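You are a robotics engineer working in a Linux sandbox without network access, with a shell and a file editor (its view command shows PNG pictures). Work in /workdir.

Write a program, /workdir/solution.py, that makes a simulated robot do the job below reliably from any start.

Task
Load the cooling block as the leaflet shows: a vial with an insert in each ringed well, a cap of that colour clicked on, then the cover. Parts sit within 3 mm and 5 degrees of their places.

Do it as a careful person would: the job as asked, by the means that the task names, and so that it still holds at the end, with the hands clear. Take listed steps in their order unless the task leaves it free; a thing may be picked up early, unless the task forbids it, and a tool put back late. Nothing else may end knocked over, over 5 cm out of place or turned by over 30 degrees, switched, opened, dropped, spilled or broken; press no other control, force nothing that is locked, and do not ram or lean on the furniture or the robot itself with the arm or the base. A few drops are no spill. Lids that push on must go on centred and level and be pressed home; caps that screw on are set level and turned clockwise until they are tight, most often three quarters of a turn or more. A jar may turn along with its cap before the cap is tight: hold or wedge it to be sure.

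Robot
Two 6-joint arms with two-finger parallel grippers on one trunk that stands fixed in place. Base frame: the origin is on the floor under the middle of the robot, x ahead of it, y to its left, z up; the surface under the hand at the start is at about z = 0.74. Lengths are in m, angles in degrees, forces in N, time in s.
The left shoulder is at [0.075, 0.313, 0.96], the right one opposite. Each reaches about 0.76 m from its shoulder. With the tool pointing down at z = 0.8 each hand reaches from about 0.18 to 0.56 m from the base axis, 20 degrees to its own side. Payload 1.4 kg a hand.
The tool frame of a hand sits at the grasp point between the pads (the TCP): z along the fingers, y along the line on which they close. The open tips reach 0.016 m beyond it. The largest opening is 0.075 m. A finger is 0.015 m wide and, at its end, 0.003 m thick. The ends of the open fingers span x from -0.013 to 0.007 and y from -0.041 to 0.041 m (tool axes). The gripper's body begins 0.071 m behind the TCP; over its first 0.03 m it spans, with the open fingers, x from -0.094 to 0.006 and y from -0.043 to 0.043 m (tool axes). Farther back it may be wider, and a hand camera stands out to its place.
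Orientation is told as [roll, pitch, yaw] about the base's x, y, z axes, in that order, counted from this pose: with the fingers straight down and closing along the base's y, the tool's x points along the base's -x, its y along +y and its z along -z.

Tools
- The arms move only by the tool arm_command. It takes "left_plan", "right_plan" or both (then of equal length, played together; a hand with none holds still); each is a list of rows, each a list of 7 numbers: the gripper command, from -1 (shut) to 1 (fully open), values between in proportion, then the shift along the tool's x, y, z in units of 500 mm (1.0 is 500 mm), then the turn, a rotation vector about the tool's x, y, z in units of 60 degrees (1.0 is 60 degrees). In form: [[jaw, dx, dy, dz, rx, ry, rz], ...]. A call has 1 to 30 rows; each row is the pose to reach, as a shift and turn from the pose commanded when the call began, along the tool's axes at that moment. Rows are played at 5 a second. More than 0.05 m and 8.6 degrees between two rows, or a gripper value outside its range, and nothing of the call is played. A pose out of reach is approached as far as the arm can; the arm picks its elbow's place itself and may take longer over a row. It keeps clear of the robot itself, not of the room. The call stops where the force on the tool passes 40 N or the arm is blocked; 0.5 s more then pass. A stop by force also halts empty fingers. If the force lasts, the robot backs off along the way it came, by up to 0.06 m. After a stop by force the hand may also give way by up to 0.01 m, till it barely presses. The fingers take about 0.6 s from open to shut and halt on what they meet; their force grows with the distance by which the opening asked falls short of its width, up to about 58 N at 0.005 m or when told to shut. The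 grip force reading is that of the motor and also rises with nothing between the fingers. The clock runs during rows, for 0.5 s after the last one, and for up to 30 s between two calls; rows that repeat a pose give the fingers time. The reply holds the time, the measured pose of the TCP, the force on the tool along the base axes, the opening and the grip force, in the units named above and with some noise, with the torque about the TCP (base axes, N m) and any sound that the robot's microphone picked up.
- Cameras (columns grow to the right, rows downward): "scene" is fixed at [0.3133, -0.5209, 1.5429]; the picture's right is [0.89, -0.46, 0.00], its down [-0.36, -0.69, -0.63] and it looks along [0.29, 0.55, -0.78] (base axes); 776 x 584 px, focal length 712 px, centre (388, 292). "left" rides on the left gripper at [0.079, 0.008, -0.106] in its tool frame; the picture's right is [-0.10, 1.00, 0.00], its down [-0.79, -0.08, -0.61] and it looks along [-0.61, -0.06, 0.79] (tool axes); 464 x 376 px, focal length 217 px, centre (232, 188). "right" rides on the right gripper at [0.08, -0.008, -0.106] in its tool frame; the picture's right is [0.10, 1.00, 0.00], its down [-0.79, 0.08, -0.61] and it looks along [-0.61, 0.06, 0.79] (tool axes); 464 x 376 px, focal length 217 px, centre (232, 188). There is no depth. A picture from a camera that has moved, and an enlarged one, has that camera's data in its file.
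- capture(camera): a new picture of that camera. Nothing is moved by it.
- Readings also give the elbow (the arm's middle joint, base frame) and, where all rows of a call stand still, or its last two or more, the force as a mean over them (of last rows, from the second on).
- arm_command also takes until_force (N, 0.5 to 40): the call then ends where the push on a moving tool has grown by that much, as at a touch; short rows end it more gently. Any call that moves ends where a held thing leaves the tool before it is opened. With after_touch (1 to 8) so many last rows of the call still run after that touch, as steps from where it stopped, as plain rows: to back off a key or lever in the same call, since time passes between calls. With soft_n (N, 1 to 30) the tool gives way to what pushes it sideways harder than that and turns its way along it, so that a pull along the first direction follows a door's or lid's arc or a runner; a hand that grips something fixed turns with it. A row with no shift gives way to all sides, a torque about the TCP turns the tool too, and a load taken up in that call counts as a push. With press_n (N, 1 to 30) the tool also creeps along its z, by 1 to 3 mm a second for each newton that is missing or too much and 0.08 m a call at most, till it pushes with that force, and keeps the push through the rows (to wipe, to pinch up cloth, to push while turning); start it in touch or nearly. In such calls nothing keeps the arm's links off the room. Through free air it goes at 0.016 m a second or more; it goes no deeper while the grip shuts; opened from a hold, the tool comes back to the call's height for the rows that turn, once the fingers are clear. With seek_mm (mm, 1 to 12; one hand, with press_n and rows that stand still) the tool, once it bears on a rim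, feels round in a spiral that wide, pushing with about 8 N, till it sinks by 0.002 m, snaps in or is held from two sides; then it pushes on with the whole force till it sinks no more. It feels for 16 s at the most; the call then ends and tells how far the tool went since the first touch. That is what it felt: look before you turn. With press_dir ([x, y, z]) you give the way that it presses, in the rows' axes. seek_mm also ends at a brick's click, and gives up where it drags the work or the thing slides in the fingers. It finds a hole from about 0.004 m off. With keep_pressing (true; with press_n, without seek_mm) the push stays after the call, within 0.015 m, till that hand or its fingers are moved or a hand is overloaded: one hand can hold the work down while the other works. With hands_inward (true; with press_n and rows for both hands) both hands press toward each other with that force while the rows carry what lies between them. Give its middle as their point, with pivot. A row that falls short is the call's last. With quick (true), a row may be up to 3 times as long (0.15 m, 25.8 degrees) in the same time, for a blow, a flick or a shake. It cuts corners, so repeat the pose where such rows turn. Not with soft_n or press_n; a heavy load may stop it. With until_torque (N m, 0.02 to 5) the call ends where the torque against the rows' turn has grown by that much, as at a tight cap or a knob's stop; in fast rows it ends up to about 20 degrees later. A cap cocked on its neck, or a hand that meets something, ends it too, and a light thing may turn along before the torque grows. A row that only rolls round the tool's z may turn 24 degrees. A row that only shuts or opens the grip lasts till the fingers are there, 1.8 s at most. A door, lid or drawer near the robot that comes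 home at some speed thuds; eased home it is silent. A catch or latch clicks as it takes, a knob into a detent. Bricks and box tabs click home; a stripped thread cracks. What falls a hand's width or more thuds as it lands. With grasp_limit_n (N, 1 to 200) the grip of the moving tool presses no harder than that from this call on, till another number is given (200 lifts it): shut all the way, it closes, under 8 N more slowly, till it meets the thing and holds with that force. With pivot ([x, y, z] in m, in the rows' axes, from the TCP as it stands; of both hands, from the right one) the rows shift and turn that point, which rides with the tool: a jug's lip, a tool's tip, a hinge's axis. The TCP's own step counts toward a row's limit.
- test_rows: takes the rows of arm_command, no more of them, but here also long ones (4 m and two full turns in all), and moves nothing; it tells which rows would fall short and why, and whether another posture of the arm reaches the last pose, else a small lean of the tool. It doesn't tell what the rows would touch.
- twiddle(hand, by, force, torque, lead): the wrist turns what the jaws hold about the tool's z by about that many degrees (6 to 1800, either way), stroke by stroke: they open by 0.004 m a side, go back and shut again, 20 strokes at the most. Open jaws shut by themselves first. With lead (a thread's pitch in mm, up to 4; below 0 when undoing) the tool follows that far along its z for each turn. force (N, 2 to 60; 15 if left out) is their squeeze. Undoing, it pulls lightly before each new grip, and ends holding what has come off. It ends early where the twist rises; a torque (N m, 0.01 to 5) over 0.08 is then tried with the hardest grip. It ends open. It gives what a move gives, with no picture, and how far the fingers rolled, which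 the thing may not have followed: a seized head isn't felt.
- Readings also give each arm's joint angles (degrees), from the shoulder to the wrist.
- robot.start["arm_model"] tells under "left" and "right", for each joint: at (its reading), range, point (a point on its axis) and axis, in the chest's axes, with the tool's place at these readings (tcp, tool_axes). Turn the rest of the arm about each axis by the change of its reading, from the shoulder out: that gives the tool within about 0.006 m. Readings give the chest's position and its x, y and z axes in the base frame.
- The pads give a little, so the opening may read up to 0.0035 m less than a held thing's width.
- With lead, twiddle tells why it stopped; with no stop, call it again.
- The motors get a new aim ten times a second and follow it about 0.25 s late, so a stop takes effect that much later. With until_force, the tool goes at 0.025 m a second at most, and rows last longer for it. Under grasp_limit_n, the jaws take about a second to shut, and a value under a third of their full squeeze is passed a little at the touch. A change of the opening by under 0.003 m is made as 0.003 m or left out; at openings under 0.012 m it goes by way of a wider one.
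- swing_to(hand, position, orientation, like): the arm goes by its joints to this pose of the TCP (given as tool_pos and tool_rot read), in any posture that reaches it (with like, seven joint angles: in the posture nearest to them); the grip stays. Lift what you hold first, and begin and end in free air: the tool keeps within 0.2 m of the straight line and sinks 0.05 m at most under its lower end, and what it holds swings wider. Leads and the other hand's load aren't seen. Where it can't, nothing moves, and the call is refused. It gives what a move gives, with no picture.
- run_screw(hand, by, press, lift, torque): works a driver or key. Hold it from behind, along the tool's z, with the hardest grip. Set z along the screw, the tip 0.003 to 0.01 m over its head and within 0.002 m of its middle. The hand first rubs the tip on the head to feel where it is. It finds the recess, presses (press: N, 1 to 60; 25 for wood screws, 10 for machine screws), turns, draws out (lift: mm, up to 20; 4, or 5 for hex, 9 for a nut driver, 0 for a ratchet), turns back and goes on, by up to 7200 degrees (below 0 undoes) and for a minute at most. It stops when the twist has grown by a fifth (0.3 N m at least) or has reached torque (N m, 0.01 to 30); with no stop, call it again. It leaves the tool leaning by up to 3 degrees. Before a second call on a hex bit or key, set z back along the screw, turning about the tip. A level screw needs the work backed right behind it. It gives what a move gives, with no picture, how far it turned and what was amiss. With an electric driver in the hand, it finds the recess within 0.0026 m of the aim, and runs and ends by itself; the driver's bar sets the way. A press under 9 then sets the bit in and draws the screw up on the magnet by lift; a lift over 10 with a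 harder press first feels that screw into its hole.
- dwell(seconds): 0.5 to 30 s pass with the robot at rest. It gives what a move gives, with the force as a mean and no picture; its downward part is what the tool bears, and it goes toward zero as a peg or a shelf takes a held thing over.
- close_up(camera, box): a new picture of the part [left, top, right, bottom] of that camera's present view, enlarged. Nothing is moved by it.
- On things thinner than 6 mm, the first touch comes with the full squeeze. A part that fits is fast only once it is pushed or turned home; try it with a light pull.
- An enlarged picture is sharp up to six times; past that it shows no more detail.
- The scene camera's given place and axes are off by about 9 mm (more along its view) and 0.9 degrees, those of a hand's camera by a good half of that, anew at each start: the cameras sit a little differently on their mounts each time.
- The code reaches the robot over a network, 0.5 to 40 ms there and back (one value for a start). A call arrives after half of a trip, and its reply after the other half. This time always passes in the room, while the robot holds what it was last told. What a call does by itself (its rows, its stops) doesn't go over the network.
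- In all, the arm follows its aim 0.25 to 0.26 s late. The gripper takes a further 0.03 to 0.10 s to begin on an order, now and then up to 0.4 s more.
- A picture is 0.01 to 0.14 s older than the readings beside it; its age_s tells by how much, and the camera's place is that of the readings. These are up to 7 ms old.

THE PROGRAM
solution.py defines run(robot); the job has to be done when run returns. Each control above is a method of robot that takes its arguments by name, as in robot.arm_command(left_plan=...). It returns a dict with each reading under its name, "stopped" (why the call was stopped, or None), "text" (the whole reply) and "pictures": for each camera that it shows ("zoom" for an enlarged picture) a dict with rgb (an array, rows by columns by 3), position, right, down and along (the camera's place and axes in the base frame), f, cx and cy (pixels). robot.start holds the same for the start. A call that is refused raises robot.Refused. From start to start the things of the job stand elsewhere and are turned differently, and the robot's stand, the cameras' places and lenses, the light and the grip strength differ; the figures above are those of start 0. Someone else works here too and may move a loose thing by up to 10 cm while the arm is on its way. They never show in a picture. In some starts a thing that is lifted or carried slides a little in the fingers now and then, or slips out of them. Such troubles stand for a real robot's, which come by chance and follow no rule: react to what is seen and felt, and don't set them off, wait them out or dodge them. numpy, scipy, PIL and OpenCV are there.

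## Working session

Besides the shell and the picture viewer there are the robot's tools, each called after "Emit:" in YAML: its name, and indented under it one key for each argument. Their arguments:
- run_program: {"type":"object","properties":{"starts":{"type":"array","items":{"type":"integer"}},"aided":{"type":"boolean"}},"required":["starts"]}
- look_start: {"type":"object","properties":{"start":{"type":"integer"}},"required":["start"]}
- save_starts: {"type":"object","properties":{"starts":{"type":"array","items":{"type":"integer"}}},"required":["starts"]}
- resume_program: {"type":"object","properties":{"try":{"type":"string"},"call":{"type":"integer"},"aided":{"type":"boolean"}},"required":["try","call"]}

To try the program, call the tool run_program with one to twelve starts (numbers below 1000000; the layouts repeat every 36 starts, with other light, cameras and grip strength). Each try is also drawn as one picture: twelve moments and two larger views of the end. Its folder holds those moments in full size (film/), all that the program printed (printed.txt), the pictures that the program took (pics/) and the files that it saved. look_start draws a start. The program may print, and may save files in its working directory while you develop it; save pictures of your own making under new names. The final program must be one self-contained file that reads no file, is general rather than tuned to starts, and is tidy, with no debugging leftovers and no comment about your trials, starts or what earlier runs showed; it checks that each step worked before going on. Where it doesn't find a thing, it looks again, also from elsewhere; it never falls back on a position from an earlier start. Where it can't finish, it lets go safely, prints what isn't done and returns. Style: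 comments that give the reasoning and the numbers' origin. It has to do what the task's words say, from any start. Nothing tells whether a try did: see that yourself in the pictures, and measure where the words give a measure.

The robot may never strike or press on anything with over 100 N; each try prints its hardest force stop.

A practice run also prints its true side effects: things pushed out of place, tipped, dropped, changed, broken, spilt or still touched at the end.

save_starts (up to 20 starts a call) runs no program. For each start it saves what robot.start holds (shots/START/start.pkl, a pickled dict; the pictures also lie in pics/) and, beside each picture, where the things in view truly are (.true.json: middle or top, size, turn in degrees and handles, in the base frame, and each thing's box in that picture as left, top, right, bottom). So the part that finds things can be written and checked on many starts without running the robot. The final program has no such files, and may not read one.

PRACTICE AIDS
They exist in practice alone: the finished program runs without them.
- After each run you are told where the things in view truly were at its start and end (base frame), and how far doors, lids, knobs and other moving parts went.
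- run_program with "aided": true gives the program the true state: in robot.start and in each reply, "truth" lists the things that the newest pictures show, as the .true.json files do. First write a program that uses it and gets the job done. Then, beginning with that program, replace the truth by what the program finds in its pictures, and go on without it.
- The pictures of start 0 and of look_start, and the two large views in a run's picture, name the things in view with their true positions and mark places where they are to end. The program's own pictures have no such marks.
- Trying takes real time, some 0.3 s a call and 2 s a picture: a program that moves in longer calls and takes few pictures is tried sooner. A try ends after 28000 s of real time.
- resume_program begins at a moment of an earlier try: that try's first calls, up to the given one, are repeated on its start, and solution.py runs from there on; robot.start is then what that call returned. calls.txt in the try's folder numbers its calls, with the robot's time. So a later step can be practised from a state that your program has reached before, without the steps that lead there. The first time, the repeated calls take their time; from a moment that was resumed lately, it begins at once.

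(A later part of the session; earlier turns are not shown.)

```bash
cd /workdir && cat src/k_job.py
```

```text
# ---------------------------------------------------------------- the job

ATTEMPTS = 8  # at each step


def pale_in_mouth(view, vial):
    """How pale it is just inside a vial's mouth, where the rim of an insert would be."""
    rim = 3.3 * MM * circle(36)
    rim = rim[rim @ (view.eye - vial.top) < 0]  # its far side isn't hidden by the glass
    points = vial.top + rim[:, None] - np.linspace(0, 3 * MM, 7)[:, None] * UP
    return np.median(sample(view.rgb, view.project(points)).min(2).max(1))


class Job(Lookout):
    """The left hand loads the small parts and the right one the cover, while the other hand's camera watches."""

    def __init__(self, robot):
        super().__init__(robot)
        self.last_seen = None  # where a part went missing or was put down
        self.tried = []  # the tool's poses for the grasps of the present step

    # -- taking and putting down

    def hide_nearer(self, view, part):
        for other in self.bench.parts:
            if other.kind is not COVER and norm(other.middle - view.eye) < norm(part.middle - view.eye) - 12 * MM:
                view.hide(apply(other.T, other.hull()), 0.5 * MM)

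    def lose(self, part, why):
        self.last_seen = part.middle
        if part in self.bench.parts:
            self.bench.parts.remove(part)
        raise Trouble(why)

    def look_at(self, arm, grasp, near):
        """Finds a part again from the hand above it, and tells whether the grasp still suits it."""
        part, kind = grasp.part, grasp.part.kind
        view = self.look(arm, part.middle, 0.11 if kind is COVER else 0.07)
        anchored = kind is not COVER and self.anchor(arm, view, part.middle)
        self.hide_nearer(view, part)
        first = Part(kind, part.T, self.bench)
        height = 2.5 * MM if near and not anchored else 0.5 * MM  # only from near does its size tell its distance
        fit = part.refit(view, height)
        self.log("look", part.kind.name, anchored, fit.share, fit.visible, difference(fit.T, first.T) * 1000)
        if kind is not COVER and not near:  # from near, the fingers or a rail may hide what tells its ends apart
            turned = first.reversed().refit(view, height)
            self.log("reversed", turned.evidence - fit.evidence)
            fit = turned if turned.evidence > fit.evidence + 10 else fit
        if fit.share < 0.55:
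            if kind is not COVER and not anchored and self.bench.ground(first.middle) > TABLE_Z:
                self.forget_board()
            self.lose(part, "it isn't where it was")
        part.T = fit.T
        if kind is not COVER:  # it rests where it did, so a change of height is the arm's error
            lift = (first.middle[2] - part.middle[2]) * UP
            part.T = shifted(part.T, lift)
            arm.trust(view, shifted(view.camera, lift))
        return part.axis @ first.axis > 0 and grasp.gap() > -1.5 * MM

    def pick(self, arm, grasp):
        """Takes a part, unless a closer look shows that it needs another grasp; tells whether it did."""
        part, kind = grasp.part, grasp.part.kind
        self.log("== pick", kind.name, "az", azimuth_of(grasp.tool) / DEG, "lean", lean_of(grasp.tool) / DEG, grasp.opening,
                 grasp.pad * 1000, "gap", grasp.gap() * 1000, "cost", grasp.cost)
        self.tried.append(grasp.tool)
        self.make_room(arm, grasp.tool)
        arm.opening = grasp.opening
        arm.travel(grasp.tool)
        if not self.look_at(arm, grasp, near=False):
            return False
        hover = arm.above(grasp.tool, max(part.top[2], part.prism().top) + 5 * MM)
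        arm.move(shifted(hover, (arm.tool[2, 3] - hover[2, 3]) * UP), hover, step=8 * MM)
        if not self.look_at(arm, grasp, near=True):
            return False
        arm.settle(shifted(grasp.tool, (hover[2, 3] - grasp.tool[2, 3]) * UP), 1.5 * MM, 4 * MM)
        arm.move(grasp.tool, step=6 * MM, touching=True)
        if arm.tool[2, 3] > grasp.tool[2, 3] + 5 * MM:
            self.lose(part, "the fingers met something on the way down")
        arm.settle(grasp.tool, 1.2 * MM, 1.0 * MM, tries=2)
        self.log("at grasp", difference(grasp.tool, arm.tool) * 1000)
        # The grip on anything as thin as an insert ignores the limit, so it is eased by asking for less.
        arm.set_jaws(grasp.width - (2.7 if grasp.width < 8 * MM else 4.5) * MM, 6, grasp_limit_n=kind.force)
        self.log("grip", arm.width * 1000)
        if not arm.gripping or arm.width > grasp.width + 2 * MM:
            self.lose(part, "the jaws didn't close on it")
        arm.held, arm.grip, arm.snapped = part, grasp.grip_at(arm.tool), False
        self.bench.parts.remove(part)
        arm.move(shifted(arm.tool, 22 * MM * UP), step=3 * MM, touching=True)  # slowly out of its hole
        return True

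    def let_go(self, arm):
        part, arm.held = arm.held, None
        self.last_seen = apply(arm.tool @ arm.grip, part.kind.length / 2 * UP)
        arm.set_jaws(max(arm.width, 2 * part.kind.radius) + 10 * MM)
        arm.move(shifted(arm.tool, 30 * MM * UP), step=6 * MM)

    def spots(self, arm):
        """Places on the free mat between the robot and the block."""
        side = np.sign(arm.shoulder[1])
        return [np.array([x, self.bench.block[1, 3] + side * y, TABLE_Z]) for x, y in ((0.33, 0.12), (0.29, 0.08), (0.31, -0.02))]

    def set_down(self, arm):
        """Puts the held part on the mat, so that it can be taken in a better way."""
        T = way_down(arm, arm.held, arm.grip, lean_of(arm.tool), self.spots(arm))
        if T is None:
            raise Trouble("there is no place to put it down")
        self.log("set down", T[:3, 3] * 1000, "az", azimuth_of(T) / DEG, "lean", lean_of(T) / DEG, (T @ arm.grip)[:3, 2])
        self.make_room(arm, T)
        arm.travel(T)
        arm.move(shifted(T, 8 * MM * UP), step=8 * MM)
        arm.touch_down(T)
        self.log("down", difference(arm.tool, T) * 1000)
        self.let_go(arm)

    def plan(self, arm, parts, mouth, host):
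        """The cheapest grasp on any of these parts, and whether the part can go straight from it into its place."""
        def way(grasp, stage):
            if stage < 2:
                return way_in(arm, grasp.part, grasp.grip, mouth, host, strained=stage == 1)
            return way_down(arm, grasp.part, grasp.grip, lean_of(grasp.tool), self.spots(arm), worst=stage - 2)

        grasps = [grasp for part in parts for grasp in grasps_for(arm, part)]
        for grasp in grasps if self.tried else ():  # what has failed once isn't simply tried again
            changes = [difference(T, grasp.tool) for T in self.tried]
            grasp.cost += 2 * sum(norm(change[:3]) < 15 * MM and norm(change[3:]) < 15 * DEG for change in changes)
        grasps.sort(key=lambda grasp: grasp.cost)
        best, least = None, np.inf
        for stage, extra in enumerate((0, 4, 10, 16, 22)):
            for grasp in grasps:
                if grasp.cost + extra >= least:
                    break
                if way(grasp, stage) is not None and arm.reaches(grasp.tool):
                    best, least = (grasp, stage < 2), grasp.cost + extra
        if not best:
            self.lose(parts[0], "there is no way to take it")
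        return best

    def fetch(self, arm, kind, mouth, host):
        """Takes a part so that it can go into its place; one that lies badly for that goes by way of the mat."""
        for _ in range(6):
            parts, self.last_seen = self.find(kind, self.last_seen), None
            grasp, direct = self.plan(arm, parts, mouth, host)
            if self.pick(arm, grasp):
                if direct:
                    return
                self.set_down(arm)
        raise Trouble("it couldn't be taken the right way up")

    # -- putting in

    def measure(self, arm, mouth, host):
        """Finds the held part, and the vial that it goes to, from both hands."""
        part = arm.held
        if not arm.gripping:
            raise Trouble("it has left the hand")
        part.T = arm.tool @ arm.grip
        apart = norm(part.at(0) - mouth)
        views = self.look_both(arm, (mouth + part.at(part.kind.grip_height / 2)) / 2 - 5 * MM * UP,
                               0.11 if part.kind is COVER else 0.047 + apart / 2)
        part.T = arm.tool @ arm.grip
        for view in views:
            self.hide_nearer(view, part)
        unhidden = [view.hidden for view in views]
        for view in views if part.kind is INSERT else ():  # the vial's rim would pass for its foot
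            view.hide(apply(host.T, host.kind.surface(2 * MM)), 1 * MM)
        fit = part.fit_held(views, arm.tool)
        self.log("held", fit.shares, fit.visible, difference(inverse(arm.tool) @ fit.T, arm.grip) * 1000)
        if part.kind is not COVER and part.at(0)[2] > mouth[2] + 10 * MM:  # both its ends are in sight
            turned = part.reversed().fit_held(views, arm.tool)
            self.log("reversed", turned.evidence - fit.evidence)
            fit = turned if turned.evidence > fit.evidence + 20 else fit
        if fit.share < 0.45:
            raise Trouble("it doesn't show in the hand as it should")
        part.T, arm.grip = fit.T, inverse(arm.tool) @ fit.T
        if not part.upright:
            raise Trouble("it isn't upright in the hand")
        if host and part.at(0)[2] > mouth[2] - 2 * MM:  # a vial has some play in its well
            for view, hidden in zip(views, unhidden):
                view.hidden = hidden | view.shadow(apply(part.T, part.hull()))
            freedom = motions(np.eye(3), [0.3 * MM, 0.3 * MM, 0], [1 * DEG, 1 * DEG, 0])
            host.T = host.squared(host.at(0))
            fit = fit_outline(host, host.T, views, freedom, host.at(9 * MM), 2 * MM)
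            self.log("vial", fit.shares, fit.visible, difference(fit.T, host.T) * 1000)
            if fit.share < 0.35:
                raise Trouble("the vial doesn't show in its well")
            host.T = fit.T

    def tool_to_put(self, arm, foot):
        return arm.held.squared(foot) @ inverse(arm.grip)

    def guide(self, arm, mouth, host):
        """Brings the held part's foot past the rim of its place.

        The arm comes to rest about 0.7 mm off however often it is corrected, which is more than the
        parts' play. So it tries: aimed 6 mm past the rim it presses with a few newtons at most, and
        the pictures tell whether the part went in.
        """
        part = arm.held
        for k in range(30):
            self.measure(arm, mouth, host)
            mouth = host.top if host else mouth
            low, high = np.array(part.rim_heights()) - mouth[2]
            off = norm(flat(part.at(0) - mouth))
            self.log("error", (part.at(0) - mouth) * 1000, "turn", difference(part.T, part.squared(mouth))[3:] / DEG, arm.force)
            if high < -2.5 * MM and off < 3.5 * MM:
                self.log("in after", k)
                return mouth
            over, touch, inside = (self.tool_to_put(arm, mouth + z * MM * UP) for z in (3, 1, -6))
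            if low < 0.5 * MM:
                arm.move(shifted(arm.tool, (3 * MM - low) * UP), over, step=2 * MM)
            if off < 2.2 * MM and low < 7 * MM:
                arm.move(touch, inside, step=1.5 * MM, touching=True)
            elif low > 7 * MM:
                arm.move(shifted(over, (low - 3 * MM) * UP), over, step=6 * MM)
            elif low >= 0.5 * MM:
                arm.move(over, step=3 * MM)
        raise Trouble("it doesn't go in")

    def press_home(self, arm, host):
        """Pushes the held cap on, a little harder each time, till it is heard or seen to snap."""
        q, point = arm.q, arm.held.top
        for force in (6, 12, 16, 19, 22, 25, 28):
            arm.push(q, point, [force - 2, force])
            self.log("push", force, arm.snapped, arm.force)
            if arm.snapped:
                break
        else:
            self.measure(arm, host.top, host)
            arm.snapped = arm.held.at(0)[2] < host.top[2] - 7.4 * MM  # a loose cap stops at 7 mm
        arm.push(arm.q, point, [force / 2, 0])
        if not arm.snapped:
            raise Trouble("it didn't snap on")

    def deliver(self, arm, mouth, host):
        part = arm.held
        arm.rise()
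        self.watch(self.other(arm))
        ways = (way_in(arm, part, arm.grip, mouth, host, strained) for strained in (False, True))
        T = next((T for T in ways if T is not None), None)
        if T is None:
            raise Trouble("as it is held it can't be put in")
        self.log("way in: az", azimuth_of(T) / DEG, "lean", lean_of(T) / DEG)
        arm.travel(T)
        mouth = self.guide(arm, mouth, host)
        home = self.tool_to_put(arm, mouth - depth_for(part, arm.tool, arm.grip) * UP)
        if part.kind in CAPS.values():
            self.press_home(arm, host)
        elif part.kind is COVER:
            arm.touch_down(home)
        else:
            arm.move(home, step=3 * MM, touching=True)
        self.log("down", ((arm.tool @ arm.grip)[:3, 3] - mouth) * 1000, arm.force)
        self.let_go(arm)

    # -- checking

    def place_of(self, kind, colour):
        """The middle of the rim that a part goes past, and the vial whose rim that is."""
        if kind is COVER:
            return self.bench.block[:3, 3], None
        if kind is VIAL:
            return apply(self.bench.block, WELLS[self.bench.rings[colour]]), None
        return self.loaded[colour][0].top, self.loaded[colour][0]

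    def confirm(self, arm, kind, colour):
        """Looks whether a part sits in its place, and notes it if so."""
        bench = self.bench
        mouth, host = self.place_of(kind, colour)
        if kind is COVER:
            part = Cover(shifted(bench.block, -kind.depth * UP), bench)
        else:  # a vial stands on its well's floor, an insert on its vial's; a cap's skirt reaches down over the neck
            sunk = {VIAL: mouth[2] - HOLE_FLOOR_Z, INSERT: 42.5 * MM}.get(kind, kind.depth)
            part = Part(kind, axis_frame(host.axis if host else UP, mouth - sunk * (host.axis if host else UP)), bench)
        views = self.look_both(arm, part.at(kind.length - 20 * MM), 0.08 if kind is COVER else 0.048)
        if kind is INSERT:
            self.log("insert shows", pale_in_mouth(views[0], host))
            seen = pale_in_mouth(views[0], host) > 95  # amber glass gives about 35 of 255, an insert about 190
        else:
            sign = part.knob() if kind is COVER else part  # the cover's own edges are too faint to be sure of
            for view in views:
                self.hide_nearer(view, sign)
            fit = sign.fit(views, 0.5, 0.7 * MM)
            off = difference(fit.T, sign.T)
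            self.log("placed", fit.shares, fit.visible, off * 1000)
            if kind is VIAL:
                self.log("empty shows", pale_in_mouth(views[0], Part(kind, fit.T, bench)))
            seen = fit.share > 0.55 and norm(off[:2]) < 2.5 * MM and abs(off[2]) < 2 * MM and norm(off[3:]) < 3 * DEG
            if seen and kind in CAPS.values() and not arm.snapped:  # it only lies on the vial: it must be taken again
                bench.parts = [other for other in bench.parts if other.kind is not kind] + [Part(kind, fit.T, bench)]
                return False
        if seen:
            bench.parts = [other for other in bench.parts if other.kind is not kind or norm(other.middle - part.middle) > 10 * MM]
            bench.parts.append(part)
            self.loaded.setdefault(colour, []).append(part)
            self.last_seen = None
        return seen

    def recover(self, arm, kind, colour, put_down):
        """Brings the hand into free air after a mishap; tells whether the part has got to its place even so."""
        if arm.held and (arm.snapped or not arm.gripping):
            self.let_go(arm)
        elif not arm.held:
            arm.set_jaws(max(arm.width + 4 * MM, 2 * kind.radius + 6 * MM))
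        arm.rise()
        self.follow_block(self.other(arm))
        if arm.held:
            if put_down:
                self.set_down(arm)
            return False
        mouth = self.place_of(kind, colour)[0]
        arm.travel(pose(leaning(bearing(mouth - arm.shoulder), 35 * DEG), mouth))
        return self.confirm(arm, kind, colour)

    def complete(self, name, kind, colour=None):
        """One step of the leaflet, tried till it shows as done."""
        arm = self.right if kind is COVER else self.left
        arm.snapped, self.tried = False, []
        for attempt in range(ATTEMPTS):
            try:
                if attempt and self.recover(arm, kind, colour, put_down=attempt % 2 == 0):
                    return
                if not arm.held:
                    self.fetch(arm, kind, *self.place_of(kind, colour))
                self.deliver(arm, *self.place_of(kind, colour))
                if self.confirm(arm, kind, colour):
                    return
                print(f"{name}: it doesn't show in its place")
            except (Trouble, self.robot.Refused) as trouble:
                print(f"{name}: {trouble}")
                self.log("TROUBLE", name, trouble)
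        raise Trouble(f"{ATTEMPTS} attempts failed")

    def prepare(self):
        for attempt in range(3):
            try:
                self.get_bearings()
                break
            except (Trouble, self.robot.Refused) as trouble:
                print(f"measuring: {trouble}")
        else:
            raise Trouble("the block couldn't be measured")
        self.survey_for_cover(self.beside_block(0, -0.2))
        self.watch(self.right)

    def finish(self):
        """Puts down what a hand still holds, and takes both hands away."""
        for arm in (self.right, self.left):
            for step in ([self.set_down] if arm.held else []) + [self.park]:
                try:
                    step(arm)
                except (Trouble, self.robot.Refused) as trouble:
                    print(f"clearing the {arm.side} hand: {trouble}")

    def steps(self):
        """The leaflet's order: all vials, all inserts, all caps, the cover. The well farthest from the left hand comes first."""
        colours = ("yellow", "green", "red")
        return ([(f"the vial in the {colour} well", VIAL, colour) for colour in colours] +
                [(f"the insert in the {colour} well", INSERT, colour) for colour in colours] +
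                [(f"the {colour} cap", CAPS[colour], colour) for colour in colours] + [("the cover", COVER, None)])


def run(robot):
    job = Job(robot)
    to_do = job.steps()
    try:
        job.prepare()
        while to_do:
            job.complete(*to_do[0])
            to_do.pop(0)
    except (Trouble, robot.Refused) as trouble:
        print(f"Stopped: {trouble}. Not done: {'; '.join(step[0] for step in to_do)}.")
    job.finish()
    if not to_do:
        print("The block is loaded and covered.")
```

```bash
cd /workdir && cat src/a_geometry.py src/b_view.py src/c_block.py
```

```text
import copy

import cv2
import numpy as np
from scipy import ndimage
from scipy.spatial.transform import Rotation

MM = 0.001
DEG = np.pi / 180
UP = np.array([0.0, 0.0, 1.0])


class Trouble(Exception):
    """A step did not work; the text says which."""


# ---------------------------------------------------------------- geometry

def unit(v):
    return v / np.linalg.norm(v, axis=-1, keepdims=True)


def norm(v):
    return float(np.linalg.norm(v))


def turn(rotvec):
    return cv2.Rodrigues(np.asarray(rotvec, float))[0]


def rotvec(R):
    return Rotation.from_matrix(R).as_rotvec()


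def pose(R, p):
    T = np.eye(4)
    T[:3, :3], T[:3, 3] = R, p
    return T


def inverse(T):
    return pose(T[:3, :3].T, -T[:3, :3].T @ T[:3, 3])


def apply(T, points):
    return points @ T[:3, :3].T + T[:3, 3]


def shifted(T, shift):
    return pose(T[:3, :3], T[:3, 3] + shift)


def nudged(T, x, about=None):
    """T shifted by x[:3] and turned by x[3:6] about a point, all in base axes."""
    about = T[:3, 3] if about is None else about
    R = turn(x[3:6])
    return pose(R @ T[:3, :3], about + R @ (T[:3, 3] - about) + x[:3])


def difference(A, B):
    """The shift and turn that take pose B to pose A."""
    return np.r_[A[:3, 3] - B[:3, 3], rotvec(A[:3, :3] @ B[:3, :3].T)]


def between(A, B, step, angle=7 * DEG):
    """Poses on the straight way from A to B, at most this step and angle apart."""
    change = difference(B, A)
    count = max(1, int(np.ceil(max(norm(change[:3]) / step, norm(change[3:]) / angle))))
    return [nudged(A, change * k / count) for k in range(1, count + 1)]


def turn_between(a, b):
    """The shortest turn that takes the direction a to b, as a rotation vector."""
    axis = np.cross(a, b)
    return axis / max(norm(axis), 1e-12) * np.arctan2(norm(axis), a @ b)


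def heading(angle):
    return np.array([np.cos(angle), np.sin(angle), 0.0])


def bearing(v):
    return float(np.arctan2(v[1], v[0]))


def wrap(angle, period=2 * np.pi):
    return (angle + period / 2) % period - period / 2


def flat(v):
    return v * np.array([1.0, 1.0, 0.0])


def nearest_rotation(M):
    u, _, v = np.linalg.svd(M)
    return u @ v


FINGERS_DOWN = np.diag([-1.0, 1.0, -1.0])


def leaning(azimuth, lean):
    """Tool axes with the jaws closing level and the fingers leaning out towards azimuth."""
    return turn(UP * azimuth) @ turn([0.0, -lean, 0.0]) @ FINGERS_DOWN


def basis(axis, side):
    """Axes with z along axis and y as near to side as can be."""
    side = unit(side - (side @ axis) * axis)
    return np.c_[np.cross(side, axis), side, axis]


def robust_fit(residuals, x, sigma, scale, centre=0.0, rounds=5):
    """Gauss-Newton with a Cauchy loss, and a prior of width sigma round centre."""
    x, sigma = np.array(x, float), np.asarray(sigma, float)
    for _ in range(rounds):
        r = residuals(x)
        J = np.stack([(residuals(x + 1e-4 * s * e) - r) / 1e-4
                      for s, e in zip(sigma, np.eye(len(x)))], axis=1)
        w = 1 / (scale ** 2 + r ** 2)
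        step = np.linalg.solve((J.T * w) @ J + np.eye(len(x)), -(J.T * w) @ r - (x - centre) / sigma)
        x += step * sigma
        if np.abs(J @ step).max(initial=0) < 0.02 * np.min(scale):
            break
    return x


# ---------------------------------------------------------------- pictures

# Lens blur mixes light, not display values: edges lie true only after the gamma is undone.
LINEAR = ((np.arange(256) / 255) ** 2.2).astype(np.float32)


def display(light):
    return 255 * np.maximum(light, 0) ** (1 / 2.2)


def camera_pose(picture):
    axes = np.c_[picture["right"], picture["down"], picture["along"]]
    return pose(nearest_rotation(axes), picture["position"])


def sample(image, uv):
    """The image at these pixel places (any shape); zero outside it."""
    at = uv.reshape(len(uv), -1, 2).astype(np.float32)
    values = cv2.remap(image, at, None, cv2.INTER_LINEAR)
    return values.reshape(uv.shape[:-1] + image.shape[2:])


class View:
    """A picture, freed of its colour cast, with the best known pose of its camera."""

    def __init__(self, picture, camera, cast=1.0):
        self.rgb = np.ascontiguousarray(np.clip(np.round(picture["rgb"] / cast), 0, 255), dtype=np.uint8)
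        self.light = cv2.GaussianBlur(LINEAR[self.rgb], (0, 0), 0.7)
        self.f = picture["f"]
        self.centre = np.array([picture["cx"], picture["cy"]]) - 0.5
        self.size = np.array(self.rgb.shape[1::-1])
        self.camera = camera
        self.hidden = np.zeros(self.rgb.shape[:2], np.uint8)

    @property
    def eye(self):
        return self.camera[:3, 3]

    def project(self, points, camera=None):
        camera = self.camera if camera is None else camera
        p = (points - camera[:3, 3]) @ camera[:3, :3]
        return p[..., :2] / np.maximum(p[..., 2:], 1e-3) * self.f + self.centre

    def rays(self, uv):
        xy = (uv - self.centre) / self.f
        return unit(np.concatenate([xy, np.ones(xy.shape[:-1] + (1,))], -1)) @ self.camera[:3, :3].T

    def at_height(self, uv, z):
        rays = self.rays(uv)
        return self.eye + rays * (z - self.eye[2]) / np.minimum(rays[..., 2:], -1e-3)

    def pixels_per_metre(self, point):
        return self.f / max((point - self.eye) @ self.camera[:3, 2], 0.02)

    def shows(self, uv, margin=1):
        inside = ((uv > margin) & (uv < self.size - 1 - margin)).all(-1)
        at = np.clip(np.round(uv), 0, self.size - 1).astype(int)
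        return inside & (self.hidden[at[..., 1], at[..., 0]] == 0)

    def shadow(self, points, margin=0.0):
        """The mask of what a convex body, given by its corners, covers in this picture."""
        mask = np.zeros_like(self.hidden)
        ahead = points[(points - self.eye) @ self.camera[:3, 2] > 0.01]
        if len(ahead) > 2:
            hull = cv2.convexHull(np.clip(self.project(ahead), -5000, 5000).astype(np.int32))
            cv2.fillConvexPoly(mask, hull, 1)
            width = round(2 * margin * self.pixels_per_metre(ahead.mean(0)))
            cv2.polylines(mask, [hull], True, 1, max(width, 1))
        return mask

    def hide(self, points, margin=0.0):
        self.hidden = self.hidden | self.shadow(points, margin)

    def from_above(self, middle, half, step):
        """The picture redrawn on the level plane through middle, and each new pixel's place."""
        g = np.arange(-half, half, step)
        places = middle + np.stack(np.meshgrid(g, g, [0.0]), -1)[:, :, 0]
        return sample(self.rgb, self.project(places)), places

    def normals(self, points, tangents, outward):
        """Pixel places of points on an outline, and the outline's outward normals there."""
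        uv = self.project(points)
        along = unit(self.project(points + 1e-4 * tangents) - uv + 1e-12)
        normals = along[:, ::-1] * [1, -1]
        side = ((self.project(points + 1e-4 * outward) - uv) * normals).sum(1, keepdims=True)
        return uv, np.where(side < 0, -normals, normals)

    def slopes(self, uv, normals, reach, sigma=1.0):
        """Colour, and its change per pixel, along each normal in half-pixel steps."""
        steps = np.arange(-np.ceil(reach) - 3, np.ceil(reach) + 3.1, 0.5)
        lines = uv[:, None] + steps[:, None] * normals[:, None]
        beside = (normals[:, ::-1] * [1.2, -1.2])[:, None]
        colour = sum(sample(self.light, lines + k * beside) for k in (-1, 0, 1)) / 3
        slope = 2 * ndimage.gaussian_filter1d(colour, 2 * sigma, axis=1, order=1)
        seen = ndimage.minimum_filter1d(self.shows(lines), 9, axis=1)
        return steps, colour, slope * seen[..., None]


def best_peak(steps, strength, weight):
    """Place, index and height of the best local peak in each row of strength."""
    left, middle, right = strength[:, :-2], strength[:, 1:-1], strength[:, 2:]
    peaks = (middle >= left) & (middle > right) & (left != 0) & (right != 0)
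    score = np.where(peaks, middle, 0) * weight[..., 1:-1]
    rows, k = np.arange(len(strength)), score.argmax(1)
    a, b, c = left[rows, k], middle[rows, k], right[rows, k]
    fine = 0.25 * (a - c) / np.minimum(a - 2 * b + c, -1e-9)
    return steps[k + 1] + np.clip(fine, -0.5, 0.5), k + 1, score[rows, k]


# Hue ranges in degrees, wide enough for a colour cast; the table's green is paler than a cap's.
HUES = {"red": (338, 372), "amber": (6, 36), "rose": (315, 366), "yellow": (38, 68),
        "green": (105, 170), "blue": (196, 232)}
CAP_COLOURS = ("red", "yellow", "green")


def coloured(rgb, name, saturation=0.4):
    hsv = cv2.cvtColor(rgb.reshape(1, -1, 3).astype(np.float32), cv2.COLOR_RGB2HSV)[0]
    low, high = HUES[name]
    hit = ((hsv[:, 0] - low) % 360 <= high - low) & (hsv[:, 1] > saturation) & (hsv[:, 2] > 22)
    return hit.reshape(rgb.shape[:-1])


def circle(count):
    a = np.arange(count) * 2 * np.pi / count
    return np.c_[np.cos(a), np.sin(a), np.zeros(count)]


# ---------------------------------------------------------------- the cooling block

# Sizes as measured on the parts. The block's frame has its origin in the middle of the
# top face and x along the rows of six wells.
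TABLE_Z = 0.740
BLOCK_TOP_Z = TABLE_Z + 26 * MM
WELL_PITCH, WELL_RADIUS, RING_RADIUS = 20 * MM, 7.7 * MM, 9.3 * MM
WELLS = np.array([[i - 2.5, j - 1.5, 0.0] for j in range(4) for i in range(6)]) * WELL_PITCH


def well_spots(view, middle, half):
    """Places on the block's top plane of round dark spots as large as a well."""
    step = 0.7 * MM
    image, places = view.from_above(middle, half, step)
    grey = cv2.GaussianBlur(image.max(2), (0, 0), 1)
    around = cv2.morphologyEx(grey, cv2.MORPH_CLOSE, np.ones((29, 29), np.uint8))
    dark = ((grey < 0.75 * around) & (around > 70)).astype(np.uint8)
    spots = []
    for contour in cv2.findContours(dark, cv2.RETR_LIST, cv2.CHAIN_APPROX_NONE)[0]:
        area = cv2.contourArea(contour)
        if 0.45 < area * step ** 2 / (np.pi * WELL_RADIUS ** 2) < 1.6:
            (u, v), (a, b), _ = cv2.fitEllipse(contour)
            if abs(area / (np.pi * a * b / 4) - 1) < 0.05 and min(a, b) > 0.6 * max(a, b):
                spots.append(places[0, 0] + np.array([u, v, 0]) * step)
    return np.array(spots).reshape(-1, 3)


def lattice(spots):
    """The largest set of spots that lies on a square grid, and their whole-number places."""
    best = np.zeros((0, 3)), np.zeros((0, 2))
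    for seed in spots if len(spots) > 3 else []:
        offsets = (spots - seed)[:, :2]
        near = offsets[np.abs(np.linalg.norm(offsets, axis=1) / WELL_PITCH - 1) < 0.25]
        pairs = [(a, b) for a in near for b in near if a[0] * b[1] - a[1] * b[0] > 0.9 * norm(a) * norm(b)]
        if not pairs:
            continue
        rows = np.c_[offsets, np.ones(len(spots))]
        grid = offsets @ np.linalg.inv(np.array(pairs[0]))
        for span in (1.5, 2.5, 5.5, 5.5):
            cells = np.round(grid)
            good = (np.abs(grid - cells).max(1) < 0.22) & (np.abs(cells).max(1) < span)
            grid = rows @ np.linalg.lstsq(rows[good], cells[good], rcond=None)[0]
        if good.sum() > len(best[0]):
            best = spots[good], cells[good]
    return best


def camera_from_spots(view, spots, wells, block):
    """The camera's pose that puts these wells where the spots are seen."""
    uv, points = view.project(spots), apply(block, wells)
    x = robust_fit(lambda x: (view.project(points, nudged(view.camera, x, block[:3, 3])) - uv).ravel(),
                   np.zeros(6), [0.2, 0.2, 0.03, 0.1, 0.1, 0.5], 1.0, rounds=20)
    return nudged(view.camera, x, block[:3, 3])


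def find_block(view, middle, half):
    """A first guess at the block's pose from a view that shows nearly all its wells."""
    spots, cells = lattice(well_spots(view, middle, half))
    if len(spots) < 14 or sorted(np.ptp(cells, axis=0)) != [3, 5]:
        return None
    if np.ptp(cells[:, 0]) == 3:
        cells = cells[:, ::-1] * [1, -1]
    cells = cells - (cells.max(0) + cells.min(0)) / 2
    fit = np.linalg.lstsq(np.c_[cells, np.ones(len(cells))], spots, rcond=None)[0]
    return pose(turn(UP * bearing(fit[0])), fit[2]), spots, np.c_[cells * WELL_PITCH, np.zeros(len(cells))]


def colour_cast(view, block):
    """How far each colour channel is from neutral on the bare grey between the wells."""
    uv = view.project(apply(block, WELLS.reshape(4, 6, 3)[1:, 1:].reshape(-1, 3) - [WELL_PITCH / 2, WELL_PITCH / 2, 0]))
    rgb = sample(view.rgb, uv)[view.shows(uv)].astype(float)
    rgb = rgb[(rgb.max(1) < 250) & (rgb.min(1) > 60)]
    return np.median(rgb / rgb.mean(1, keepdims=True), axis=0) if len(rgb) > 4 else np.ones(3)


def ring_colours(view, block):
    """For each colour, the well that it rings."""
    rings = apply(block, WELLS[:, None] + RING_RADIUS * circle(24))
    rgb = sample(view.rgb, view.project(rings))
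    shares = {name: coloured(rgb, name, 0.22).mean(1) for name in CAP_COLOURS}
    return {name: int(share.argmax()) for name, share in shares.items() if share.max() > 0.45}


def rings_agree(view, block, rings):
    """Whether the rings show where they should, if any is in sight: the rims alone would fit as well one well off."""
    in_sight = 0
    for colour, well in rings.items():
        uv = view.project(apply(block, WELLS[well] + RING_RADIUS * circle(36)))
        if coloured(sample(view.rgb, uv), colour, 0.2).sum() > 6:  # a neighbour's ring would give three points
            return True
        in_sight += view.shows(uv).sum()
    return in_sight < 18


def register(view, block, skip=(), slack=4 * MM):
    """The camera's true pose, fitted to the rims of the plain wells; None if they aren't there."""
    spokes = circle(24) @ block[:3, :3].T
    centres = apply(block, np.delete(WELLS, list(skip), axis=0))
    outward = np.tile(spokes, (len(centres), 1))
    points = np.repeat(centres, len(spokes), axis=0) + WELL_RADIUS * outward
    tangents = np.cross(UP, outward)
    first, about = view.camera, block[:3, 3]
    x = np.zeros(7)
    try:
        for reach in (max(slack * view.pixels_per_metre(about), 3), 5, 2.5, 2):
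            uv, normals = view.normals(points, tangents, outward)
            steps, colour, slope = view.slopes(uv, normals, reach)
            bright = colour.mean(2)
            offset, k, height = best_peak(steps, slope.mean(2), np.exp(-0.5 * (steps / reach) ** 2))
            rows = np.arange(len(k))
            outside, inside = (bright[rows, np.clip(k + d, 0, len(steps) - 1)] for d in (5, -5))
            good = (height > 0.008) & (outside > 1.5 * inside)
            if good.sum() < 60:
                return None
            edges, across, seen = (uv + offset[:, None] * normals)[good], normals[good], points[good]

            def residuals(x):  # the last unknown is the glare that seems to narrow all wells alike
                return ((view.project(seen, nudged(first, x, about)) - edges) * across).sum(1) - x[6]

            x = robust_fit(residuals, x, [0.005] * 3 + [0.01] * 3 + [0.2], max(reach / 6, 0.35), rounds=8)
            view.camera = nudged(first, x, about)
        agree = np.abs(residuals(x)) < 0.7
        if agree.sum() < 70 or agree.sum() < 0.5 * view.shows(uv, 4).sum():
            return None
        return view.camera
    finally:
        view.camera = first
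```

```bash
cd /workdir && cat src/d_outline.py src/e_hand.py src/f_arm.py
```

```text
# ---------------------------------------------------------------- fitting outlines

def motions(axes, shifts, turns):
    """Columns of likely motions: shifts along and turns about the given axes; zero means none."""
    M = np.zeros((6, 6))
    M[:3, :3], M[3:, 3:] = axes * shifts, axes * turns
    return M[:, np.abs(M).sum(0) > 0]


class Fit:
    """A fitted pose, with the number of outline points in each view that lie on an edge, and that could."""

    def __init__(self, T, agree, visible):
        self.T, self.agree, self.visible = T, np.array(agree), np.array(visible)
        self.shares = self.agree / np.maximum(self.visible, 12)
        self.share = self.agree.sum() / max(self.visible.sum(), 12)
        self.evidence = (2 * self.agree - self.visible).sum()


def trace(shape, T, view, slack):
    """How strongly an edge of this shape's look shows at each distance across its outline."""
    points, tangents, outward = shape.outline(T, view)
    keep = view.shows(view.project(points), 3)
    if keep.sum() < 3:
        return None
    points = points[keep]
    uv, normals = view.normals(points, tangents[keep], outward[keep])
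    reach = max(slack * view.pixels_per_metre(points.mean(0)), 2.0)
    steps, colour, slope = view.slopes(uv, normals, reach)
    level = ndimage.uniform_filter1d(ndimage.maximum_filter1d(colour.mean(2), 17, axis=1), 13, axis=1)
    if shape.looks is None:  # a clear thing has no colour, and its faint edges show only over some length
        contrast = np.linalg.norm(ndimage.uniform_filter1d(slope, 3, axis=0), axis=2)
        merit = contrast / (contrast + 0.02 * level + 0.001)
        merit = np.maximum(merit - 0.7 * ndimage.uniform_filter1d(merit, 25, axis=1), 0)
    else:
        contrast, like = np.linalg.norm(slope, axis=2), shape.looks(colour)
        inside, outside = np.maximum(np.roll(like, 5, axis=1), np.roll(like, 9, axis=1)), np.roll(like, -5, axis=1)
        merit = inside * (1 - 0.6 * outside) * contrast / (contrast + 0.06 * level + 0.002)
    return dict(view=view, points=points, uv=uv, normals=normals, steps=steps, reach=reach,
                contrast=contrast, merit=merit)


def fit_outline(shape, T, views, freedom, about, slack):
    """Moves a shape from T, within its freedom, till its outline lies on edges in all views.

    A trial of many poses finds the right edges among others; least squares then refine it.
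    Gives the Fit.
    """
    def placed(z):
        return nudged(T, freedom @ z, about)

    def shift_per_unit(t, z):
        own = apply(inverse(placed(z)), t["points"])
        moved = [t["view"].project(apply(placed(z + 1e-3 * e), own)) for e in np.eye(len(z))]
        return ((np.array(moved) - t["uv"]) * t["normals"]).sum(2).T / 1e-3

    z = np.zeros(freedom.shape[1])
    random = np.random.default_rng(0)
    for spread in (1.3, 0.35):
        trials = np.r_[[0 * z], spread * random.normal(size=(2500, len(z)))]
        score = -0.5 * ((z + trials) ** 2).sum(1)
        for t in filter(None, (trace(shape, placed(z), view, slack * spread) for view in views)):
            merit = ndimage.gaussian_filter1d(t["merit"], max(t["reach"] / 10, 1), axis=1, mode="constant")
            merit[:, [0, -1]] = 0
            k = np.clip(np.round(2 * (shift_per_unit(t, z) @ trials.T - t["steps"][0])), 0, len(t["steps"]) - 1)
            score += np.take_along_axis(merit, k.astype(int), 1).sum(0)
        z = z + trials[score.argmax()]
    for narrow in (max(slack / 6, 0.7 * MM), 0.5 * MM, 0.35 * MM):
        rows, offsets, groups = [np.zeros((0, len(z)))], [np.zeros(0)], []
        for view in views:
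            t = trace(shape, placed(z), view, narrow)
            good = np.zeros(0, bool)
            if t:
                near = np.exp(-0.5 * (t["steps"] / t["reach"]) ** 2)
                offset, k, _ = best_peak(t["steps"], t["contrast"], near * t["merit"] / (t["contrast"] + 1e-9))
                good = t["merit"][np.arange(len(k)), k] > 0.15
                rows.append(shift_per_unit(t, z)[good])
                offsets.append(offset[good])
            groups.append(good)
        J, r, last = np.concatenate(rows), np.concatenate(offsets), z
        z = robust_fit(lambda z: J @ (z - last) - r, z, np.ones(len(z)), 0.8, rounds=8)
    agree = np.split(np.abs(J @ (z - last) - r) < 1.3, np.cumsum([g.sum() for g in groups])[:-1])
    return Fit(placed(z), [a.sum() for a in agree], [len(g) for g in groups])


def along_line(a, b, spacing):
    count = max(int(norm(b - a) / spacing), 1)
    return a + (np.arange(count)[:, None] + 0.5) / count * (b - a)


def straight_edges(T, edges, spacing):
    """Points, tangents and outward directions of edges given as (from, to, outward)."""
    lines = [along_line(a, b, spacing) for a, b, _ in edges]
    tangents = np.concatenate([np.tile(unit(b - a), (len(p), 1)) for (a, b, _), p in zip(edges, lines)])
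    outward = np.concatenate([np.tile(unit(out), (len(p), 1)) for (_, _, out), p in zip(edges, lines)])
    return apply(T, np.concatenate(lines)), tangents @ T[:3, :3].T, outward @ T[:3, :3].T

# ---------------------------------------------------------------- the hand's shape

# A finger in the tool's axes, measured from the side, in mm: at each z its front and back
# edge, and its thickness at the front and at the back.
FINGER = np.array([[16, 5.5, -6.5, 3.1, 3.1], [14.5, 5.8, -8.5, 3.2, 3.2], [-14, 7.5, -35, 7, 5],
                   [-30, 8.5, -62, 13, 8], [-49, 9.2, -94, 25, 14], [-71, 10, -94, 38, 30]]) * MM


def finger_section(row, width, side):
    z, front, back, thick_front, thick_back = row
    y = width / 2
    return np.array([[front, y, z], [back, y, z], [back, y + thick_back, z], [front, y + thick_front, z]]) * [1, side, 1]


def box_corners(low, high):
    return np.array([[x, y, z] for x in (low[0], high[0]) for y in (low[1], high[1]) for z in (low[2], high[2])])


def hand_bodies(width):
    """Convex pieces that make up the hand at this opening."""
    pieces = [np.r_[finger_section(a, width, side), finger_section(b, width, side)]
              for side in (-1, 1) for a, b in zip(FINGER, FINGER[1:])]
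    return pieces + [box_corners([-0.094, -0.055, -0.101], [0.01, 0.055, -0.069])]


def hand_points(width):
    """Points on the hand's lower edges: what would touch first from above."""
    points = []
    for side in (-1, 1):
        sections = [finger_section(row, width, side) for row in FINGER]
        points += [along_line(sections[0][a], sections[0][b], 3 * MM) for a, b in ((0, 1), (3, 2))]
        for low, high in zip(sections, sections[1:]):
            spacing = 4 * MM if high[0, 2] > -0.04 else 8 * MM
            points += [low] + [along_line(a, b, spacing) for a, b in zip(low, high)]
            points.append(along_line((low[0] + low[3]) / 2, (high[0] + high[3]) / 2, spacing))
    for x, z in ((-0.094, -0.071), (-0.094, -0.101), (0.01, -0.071)):
        points.append(along_line(np.array([x, -0.055, z]), np.array([x, 0.055, z]), 9 * MM))
    g = np.linspace(-17, 17, 4) * MM  # the camera's housing, on its stalk
    points.append(np.array([0.084, 0, -0.112]) + np.stack(np.meshgrid(g, 1.4 * g, g[[0, -1]]), -1).reshape(-1, 3))
    return np.concatenate(points)


class Fingers:
    """The outline of the fingers' ends, as their own camera sees it."""

    # From and to (mm; y counts from the pad's face) and the outward side: the tip, the pad's
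    # end, the pad's back edge, and the outer front edge.
    EDGES = np.array([[[5.5, 0.1, 16], [5.5, 3.1, 16], [1, 0, 1]], [[5.5, 0.1, 16], [-6.5, 0.1, 14.9], [0, -1, 0]],
                      [[-8.5, 0.1, 12.9], [-27.7, 0.1, -14], [0, -1, 0]], [[5.8, 3.1, 15], [7, 5.8, -4], [0, 1, 0]]]) * MM

    def __init__(self, width):
        gap = np.array([[0, width / 2, 0], [0, width / 2, 0], [0, 0, 0]])
        self.edges = [(edge + gap) * [1, side, 1] for side in (-1, 1) for edge in self.EDGES]

    def outline(self, T, view):
        return straight_edges(T, self.edges, 0.6 * MM)

    @staticmethod
    def looks(colour):
        return np.clip((0.2 - colour.max(-1)) / 0.08, 0, 1)

# ---------------------------------------------------------------- an arm and its camera

JOINTS = [0, 1, 3, 4, 5, 6]  # the third of the seven readings belongs to no joint
ELBOW, STRAIGHT = 2, 14 * DEG  # its place among the joints, and its reading with the arm stretched
JOINT_LAG = np.array([0.2, 0.4, 0.27, 0.2, 0.27, 0.2]) * DEG  # by which friction stops each short of its aim
JOINT_STIFFNESS = np.array([80, 80, 80, 10, 10, 10])  # N m per radian, from the torque read while pressing
FULL_OPENING = 75 * MM
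CLEAR_Z = TABLE_Z + 72 * MM  # loads cross the bench this high: 15 mm over a capped vial
KNOB_CLEAR_Z = TABLE_Z + 92 * MM  # and the hands this high, 10 mm over the cover's knob
PICTURE_SIZE = np.array([464, 376])


def wrist_of(tool):
    return apply(tool, np.array([-0.044, 0.0, -0.24]))


class Chain:
    """The arm's nominal kinematics, from the model that the robot gives."""

    def __init__(self, model, chest):
        self.home = np.radians(model["at"])[JOINTS]
        self.limits = np.radians(model["range"])[JOINTS]
        self.points = np.array(model["point"])[JOINTS] + chest
        self.axes = unit(np.array(model["axis"])[JOINTS])
        self.home_pose = pose(nearest_rotation(np.array(model["tool_axes"]).T), model["tcp"] + chest)

    def forward(self, q):
        """The tool's pose, and its Jacobian, at these joint angles."""
        R, p = np.eye(3), np.zeros(3)
        axes, points = np.zeros((6, 3)), np.zeros((6, 3))
        for i in range(6):
            axes[i], points[i] = R @ self.axes[i], R @ self.points[i] + p
            R = R @ turn(self.axes[i] * (q[i] - self.home[i]))
            p = points[i] - R @ self.points[i]
        T = pose(R, p) @ self.home_pose
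        return T, np.r_[np.cross(axes, T[:3, 3] - points).T, axes.T]

    def solve(self, T, q, forward=None):
        """Joint angles near q that give the pose T, or None."""
        q = np.array(q, float)
        for _ in range(25):
            at, J = (forward or self.forward)(q)
            error = difference(T, at)
            if np.abs(error).max() < 1e-5:
                return q
            step = np.linalg.solve(J.T @ J + 1e-6 * np.eye(6), J.T @ error)
            q += step * min(1.0, 0.4 / np.abs(step).max())
            q[ELBOW] = max(q[ELBOW], STRAIGHT + 2 * DEG)  # keeps the elbow up
        return None


class Arm:
    """One arm, moved in true coordinates.

    The readings miss the truth by up to 2 cm and several degrees, but smoothly. Every picture
    of the block or the board tells where the camera truly was; joint offsets and gains, and
    the camera's seat, are fitted to these sightings.
    """

    # Spread of: joint offsets, joint gains, the camera's seat (shift, turn), and the shift
    # and yaw of the frame that the block's pose is given in.
    ERROR_SPREAD = np.r_[[0.035] * 6, [0.012] * 6, [0.005] * 3, [0.008] * 3, 0.025, 0.025, 0.002, 0.1]

    def __init__(self, robot, side):
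        self.robot, self.side = robot, side
        start = robot.start
        self.chain = Chain(start["arm_model"][side], np.array(start["chest position"]))
        self.shoulder = self.chain.points[0]
        picture = start["pictures"][side]
        self.f, self.cast = picture["f"], np.ones(3)
        self.mount = inverse(self.chain.home_pose) @ camera_pose(picture)  # camera on the tool, as read
        self.seat = self.mount.copy()  # the same, as the fingers show it
        self.errors = np.zeros(len(self.ERROR_SPREAD))
        self.bias = np.eye(4)  # what the last picture showed beyond the model, such as the joints' play
        self.sightings = []
        self.aim = self.chain.home_pose  # the pose last commanded, in the readings' terms
        self.aim_known = False
        self.opening = FULL_OPENING  # as last asked for
        self.held = self.grip = None  # the thing in the hand, and its pose in the tool's axes
        self.snapped = False  # whether what it last took has snapped on
        self.q = self.chain.home
        self.note(start)

    def note(self, reply):
        """Takes in the readings of a reply; the pose refines the joints' tenths of a degree."""
        R = Rotation.from_euler("xyz", reply[self.side + "_tool_rot"], degrees=True).as_matrix()
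        self.read = pose(R @ FINGERS_DOWN, reply[self.side + "_tool_pos"])
        q = np.radians(reply[self.side + "_joint angles"])[JOINTS]
        T, J = self.chain.forward(q)
        weights = 0.04 * DEG / np.repeat([0.06 * MM, 0.04 * DEG], 3)
        J, missing = J * weights[:, None], difference(self.read, T) * weights
        self.q = q + np.linalg.solve(J.T @ J + np.eye(6), J.T @ missing)
        self.width = reply[self.side + "_width"]
        self.force = np.array(reply[self.side + "_contact_force"])
        self.snapped |= "snap" in str(reply.get("heard"))
        hitch = reply.get("stopped") or next((reply[key] for key in reply if "out of reach" in key), None)
        if hitch:
            self.aim, self.aim_known = self.read, False
            raise Trouble(f"the {self.side} arm was stopped: {hitch}")

    # -- where things truly are

    def camera_at(self, q, errors=None):
        e = self.errors if errors is None else errors
        T, J = self.chain.forward(q + e[:6] + e[6:12] * (q - self.chain.home))
        return self.frame(e) @ T @ self.mount @ pose(turn(e[15:18]), e[12:15]), J

    @staticmethod
    def frame(errors):
        return nudged(np.eye(4), np.r_[errors[18:21], UP * errors[21]], np.array([0.5, 0, 0]))

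    def tool_at(self, q):
        camera, J = self.camera_at(q)
        return self.bias @ camera @ inverse(self.seat), J

    @property
    def tool(self):
        return self.tool_at(self.q)[0]

    def learn(self, q, camera):
        """Refits the arm's errors with one more sighting."""
        weights = 1 / np.r_[1, 1, 0.5, 2, 2, 2] / MM  # the play of the first joint spares the height
        others = [s for s in self.sightings if np.abs(s[0] - q).max() > 3 * DEG]
        self.sightings = others[-19:] + [(q, camera)]
        self.errors = robust_fit(
            lambda e: np.concatenate([difference(self.camera_at(q, e)[0], C) * weights for q, C in self.sightings]),
            self.errors, self.ERROR_SPREAD, 2.0 if len(self.sightings) > 3 else 5.0, rounds=6)
        self.bias = np.eye(4)

    def rebase(self):
        """Puts the sightings into the robot's own frame, as they now show it; gives that change."""
        change = inverse(self.frame(self.errors * (np.arange(22) != 20)))
        self.sightings = [(q, change @ camera) for q, camera in self.sightings]
        self.errors[[18, 19, 21]] = 0
        return change

    def trust(self, view, camera):
        """Takes this true pose of a view's camera as the arm's place until the next swing."""
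        view.camera = camera
        self.bias = camera @ inverse(self.camera_at(view.q)[0])

    def joints_for(self, T, bend=25 * DEG):
        """Joint angles that truly put the tool at T, elbow up and clear of the limits; or None."""
        away = wrist_of(T) - self.shoulder
        if norm(away) > 0.56 or norm(flat(wrist_of(T))) < 0.22:  # too far for the arm, or too near the trunk
            return None
        swing = bearing(away) * self.chain.axes[0][2]
        roll = wrap(bearing(T[:3, 1]) - np.pi / 2 - bearing(away)) * self.chain.axes[5][2] ** 2
        seed = np.array([swing, 0.7, 1.4, 0.7, np.pi / 2, roll * np.sign(self.chain.axes[5][2])])
        q = self.chain.solve(T, seed, self.tool_at)
        if q is None:
            return None
        low, high = self.chain.limits.T
        return q if (q > low + 4 * DEG).all() and (q < high - 4 * DEG).all() and q[ELBOW] > STRAIGHT + bend else None

    def reaches(self, T, bend=20 * DEG):
        """Whether the tool can be at T, and can come down to it from above."""
        return self.joints_for(T, bend) is not None and self.joints_for(shifted(T, 60 * MM * UP), bend / 2) is not None

    # -- looking

    def look(self, point, half):
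        """A close-up that reaches half to either side of a point, with the camera's modelled pose."""
        p = apply(inverse(self.tool @ self.seat), point)
        middle = PICTURE_SIZE / 2 + self.f * p[:2] / max(p[2], 0.02)
        reach = PICTURE_SIZE / 2 * np.clip(self.f * half / max(p[2], 0.02) / 232, 1 / 6, 1)
        middle = np.clip(middle, reach, PICTURE_SIZE - reach)
        box = [int(round(v)) for v in (*(middle - reach), *(middle + reach))]
        picture = self.robot.close_up(camera=self.side, box=box)["pictures"]["zoom"]
        q = self.chain.solve(camera_pose(picture) @ inverse(self.mount), self.q)
        self.q = self.q if q is None else q
        view = View(picture, self.tool @ self.seat, self.cast)
        view.q = self.q
        self.hide_hand(view, view.camera @ inverse(self.seat))
        return view

    def hide_hand(self, view, tool):
        for body in hand_bodies(self.width):
            view.hide(apply(tool, body), 0.5 * MM)

    # -- moving

    def play(self, poses, **options):
        """Sends poses, in the readings' terms, as rows."""
        jaw = float(np.clip(2 * self.opening / FULL_OPENING - 1, -1, 1))
        for first in range(0, len(poses), 30):
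            steps = [inverse(self.aim) @ T for T in poses[first:first + 30]]
            rows = [[jaw, *(T[:3, 3] / 0.5).tolist(), *(rotvec(T[:3, :3]) / (60 * DEG)).tolist()] for T in steps]
            reply = self.robot.arm_command(**{self.side + "_plan": rows}, **options)
            self.aim = self.aim @ steps[-1]
            self.note(reply)

    def aims_along(self, path):
        """Rows that lead from the present aim through these joint angles, and rest at the last."""
        poses = [self.aim]
        for q in path:
            poses += between(poses[-1], self.chain.forward(q)[0], 40 * MM)
        return poses[1:] + poses[-1:] * 2

    def nearest_joints(self, T, q):
        """Joint angles near q for T; where the arm is too short for it, for T drawn back towards the shoulder."""
        back = unit(flat(self.shoulder - wrist_of(T)))
        for distance in np.arange(0, 80, 2) * MM:
            found = self.chain.solve(shifted(T, distance * back), q, self.tool_at)
            if found is not None and found[ELBOW] > STRAIGHT + 10 * DEG:
                return found
        raise Trouble(f"the {self.side} arm can't reach {np.round(T[:3, 3], 3)}")

    def move(self, *goals, step=15 * MM, touching=False):
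        """In straight lines through true poses, each joint aimed ahead by what friction holds it back."""
        first = q = self.q
        aims, start = [], self.tool
        for goal in goals:
            path = [q]
            for T in between(start, goal, step):
                path.append(self.nearest_joints(T, path[-1]))
            way = np.clip(np.gradient(path, axis=0) * len(path) / (0.4 * JOINT_LAG), -1, 1)
            aims += list(path + way * JOINT_LAG)
            q, start = path[-1], goal
        self.play(self.aims_along(aims))
        if not touching:
            # Each call adds a little noise to the aim. A joint that has moved freely shows where its
            # aim truly lies, and the aim of one that has stuck can't be much farther off than its lag.
            moved = np.clip((self.q - first) / (0.15 * DEG), -1, 1) * way[-1]
            aim = aims[-1] + 0.5 * np.maximum(moved, 0) * (self.q + way[-1] * JOINT_LAG - aims[-1])
            self.aim = self.chain.forward(np.clip(aim, self.q - 1.3 * JOINT_LAG, self.q + 1.3 * JOINT_LAG))[0]

    def settle(self, T, across, height, tries=3):
        """Moves again till the tool is this near to T; tells whether it is."""
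        for left in range(tries, -1, -1):
            error = difference(T, self.tool)
            if norm(error[:2]) < across and abs(error[2]) < height:
                return True
            if left:
                self.move(T, step=4 * MM)
        return False

    def swing(self, T):
        """To T by the robot's own path through free air; this also makes the aim known again."""
        self.bias = np.eye(4)
        q = self.joints_for(T, bend=8 * DEG)
        if q is None:
            raise Trouble(f"the {self.side} arm can't reach {np.round(T[:3, 3], 3)}")
        aim = self.chain.forward(q)[0]
        angles = Rotation.from_matrix(aim[:3, :3] @ FINGERS_DOWN).as_euler("xyz", degrees=True)
        self.note(self.robot.swing_to(hand=self.side, position=aim[:3, 3].tolist(), orientation=angles.tolist(),
                                      like=np.degrees(np.insert(q, 2, 0.0)).tolist()))
        self.aim, self.aim_known = aim, True
        self.note(self.robot.dwell(seconds=0.5))

    def hanging(self, T):
        """The heights of the lowest points of the hand, and of its load, with the tool at T."""
        load = apply(T @ self.grip, self.held.hull())[:, 2].min() if self.held else np.inf
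        return np.array([apply(T, hand_points(self.opening))[:, 2].min(), load])

    def above(self, T, heights=(KNOB_CLEAR_Z, CLEAR_Z)):
        """T, raised till neither the hand nor its load hangs below these heights."""
        return shifted(T, UP * max((heights - self.hanging(T)).max(), 0))

    def rise(self):
        """Straight up into free air."""
        T = self.above(self.tool)
        if T[2, 3] > self.tool[2, 3] + 4 * MM:
            self.move(T, step=8 * MM)

    def travel(self, T):
        """Up, and across to above T."""
        self.rise()
        if not self.aim_known:
            self.swing(self.tool)
        self.bias = np.eye(4)
        stops = [self.tool, T]
        if norm(difference(T, self.tool)[3:]) > 100 * DEG:  # the shorter turn may lead past the wrist's limit
            halfway = self.tool_at((self.q + self.joints_for(T, bend=0)) / 2)[0]
            stops.insert(1, pose(halfway[:3, :3], (T[:3, 3] + self.tool[:3, 3]) / 2))
        stops = [self.above(stop) for stop in stops]
        self.move(*[self.above(way) for a, b in zip(stops, stops[1:]) for way in between(a, b, 0.1, 21 * DEG)], step=35 * MM)

    def set_jaws(self, opening, rows=3, **options):
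        self.opening = opening
        self.play([self.aim] * rows, **options)

    @property
    def gripping(self):
        """Whether something keeps the jaws from closing as far as they were told."""
        return self.width > self.opening + 0.8 * MM

    def push(self, q, point, forces):
        """Pushes straight down at a point with these forces in turn, while the joints stay at q.

        The joints are springs, the wrist's far softer than the shoulder's. An aim simply set
        lower would tip the hand and push sideways; so each joint is aimed by its own torque.
        """
        T, J = self.tool_at(q)
        torque = J.T @ np.r_[-UP, np.cross(point - T[:3, 3], -UP)]
        self.play(self.aims_along([q + force * torque / JOINT_STIFFNESS for force in forces]))

    def touch_down(self, T):
        """Lowers the hand to T and on till something holds it up; then takes the push off."""
        for beyond in (4 * MM, 8 * MM, 12 * MM):
            self.move(shifted(T, -beyond * UP), step=2.5 * MM, touching=True)
            if self.tool[2, 3] > T[2, 3] - beyond + 2.5 * MM:
                break
        self.push(self.q, T[:3, 3], [1])
```

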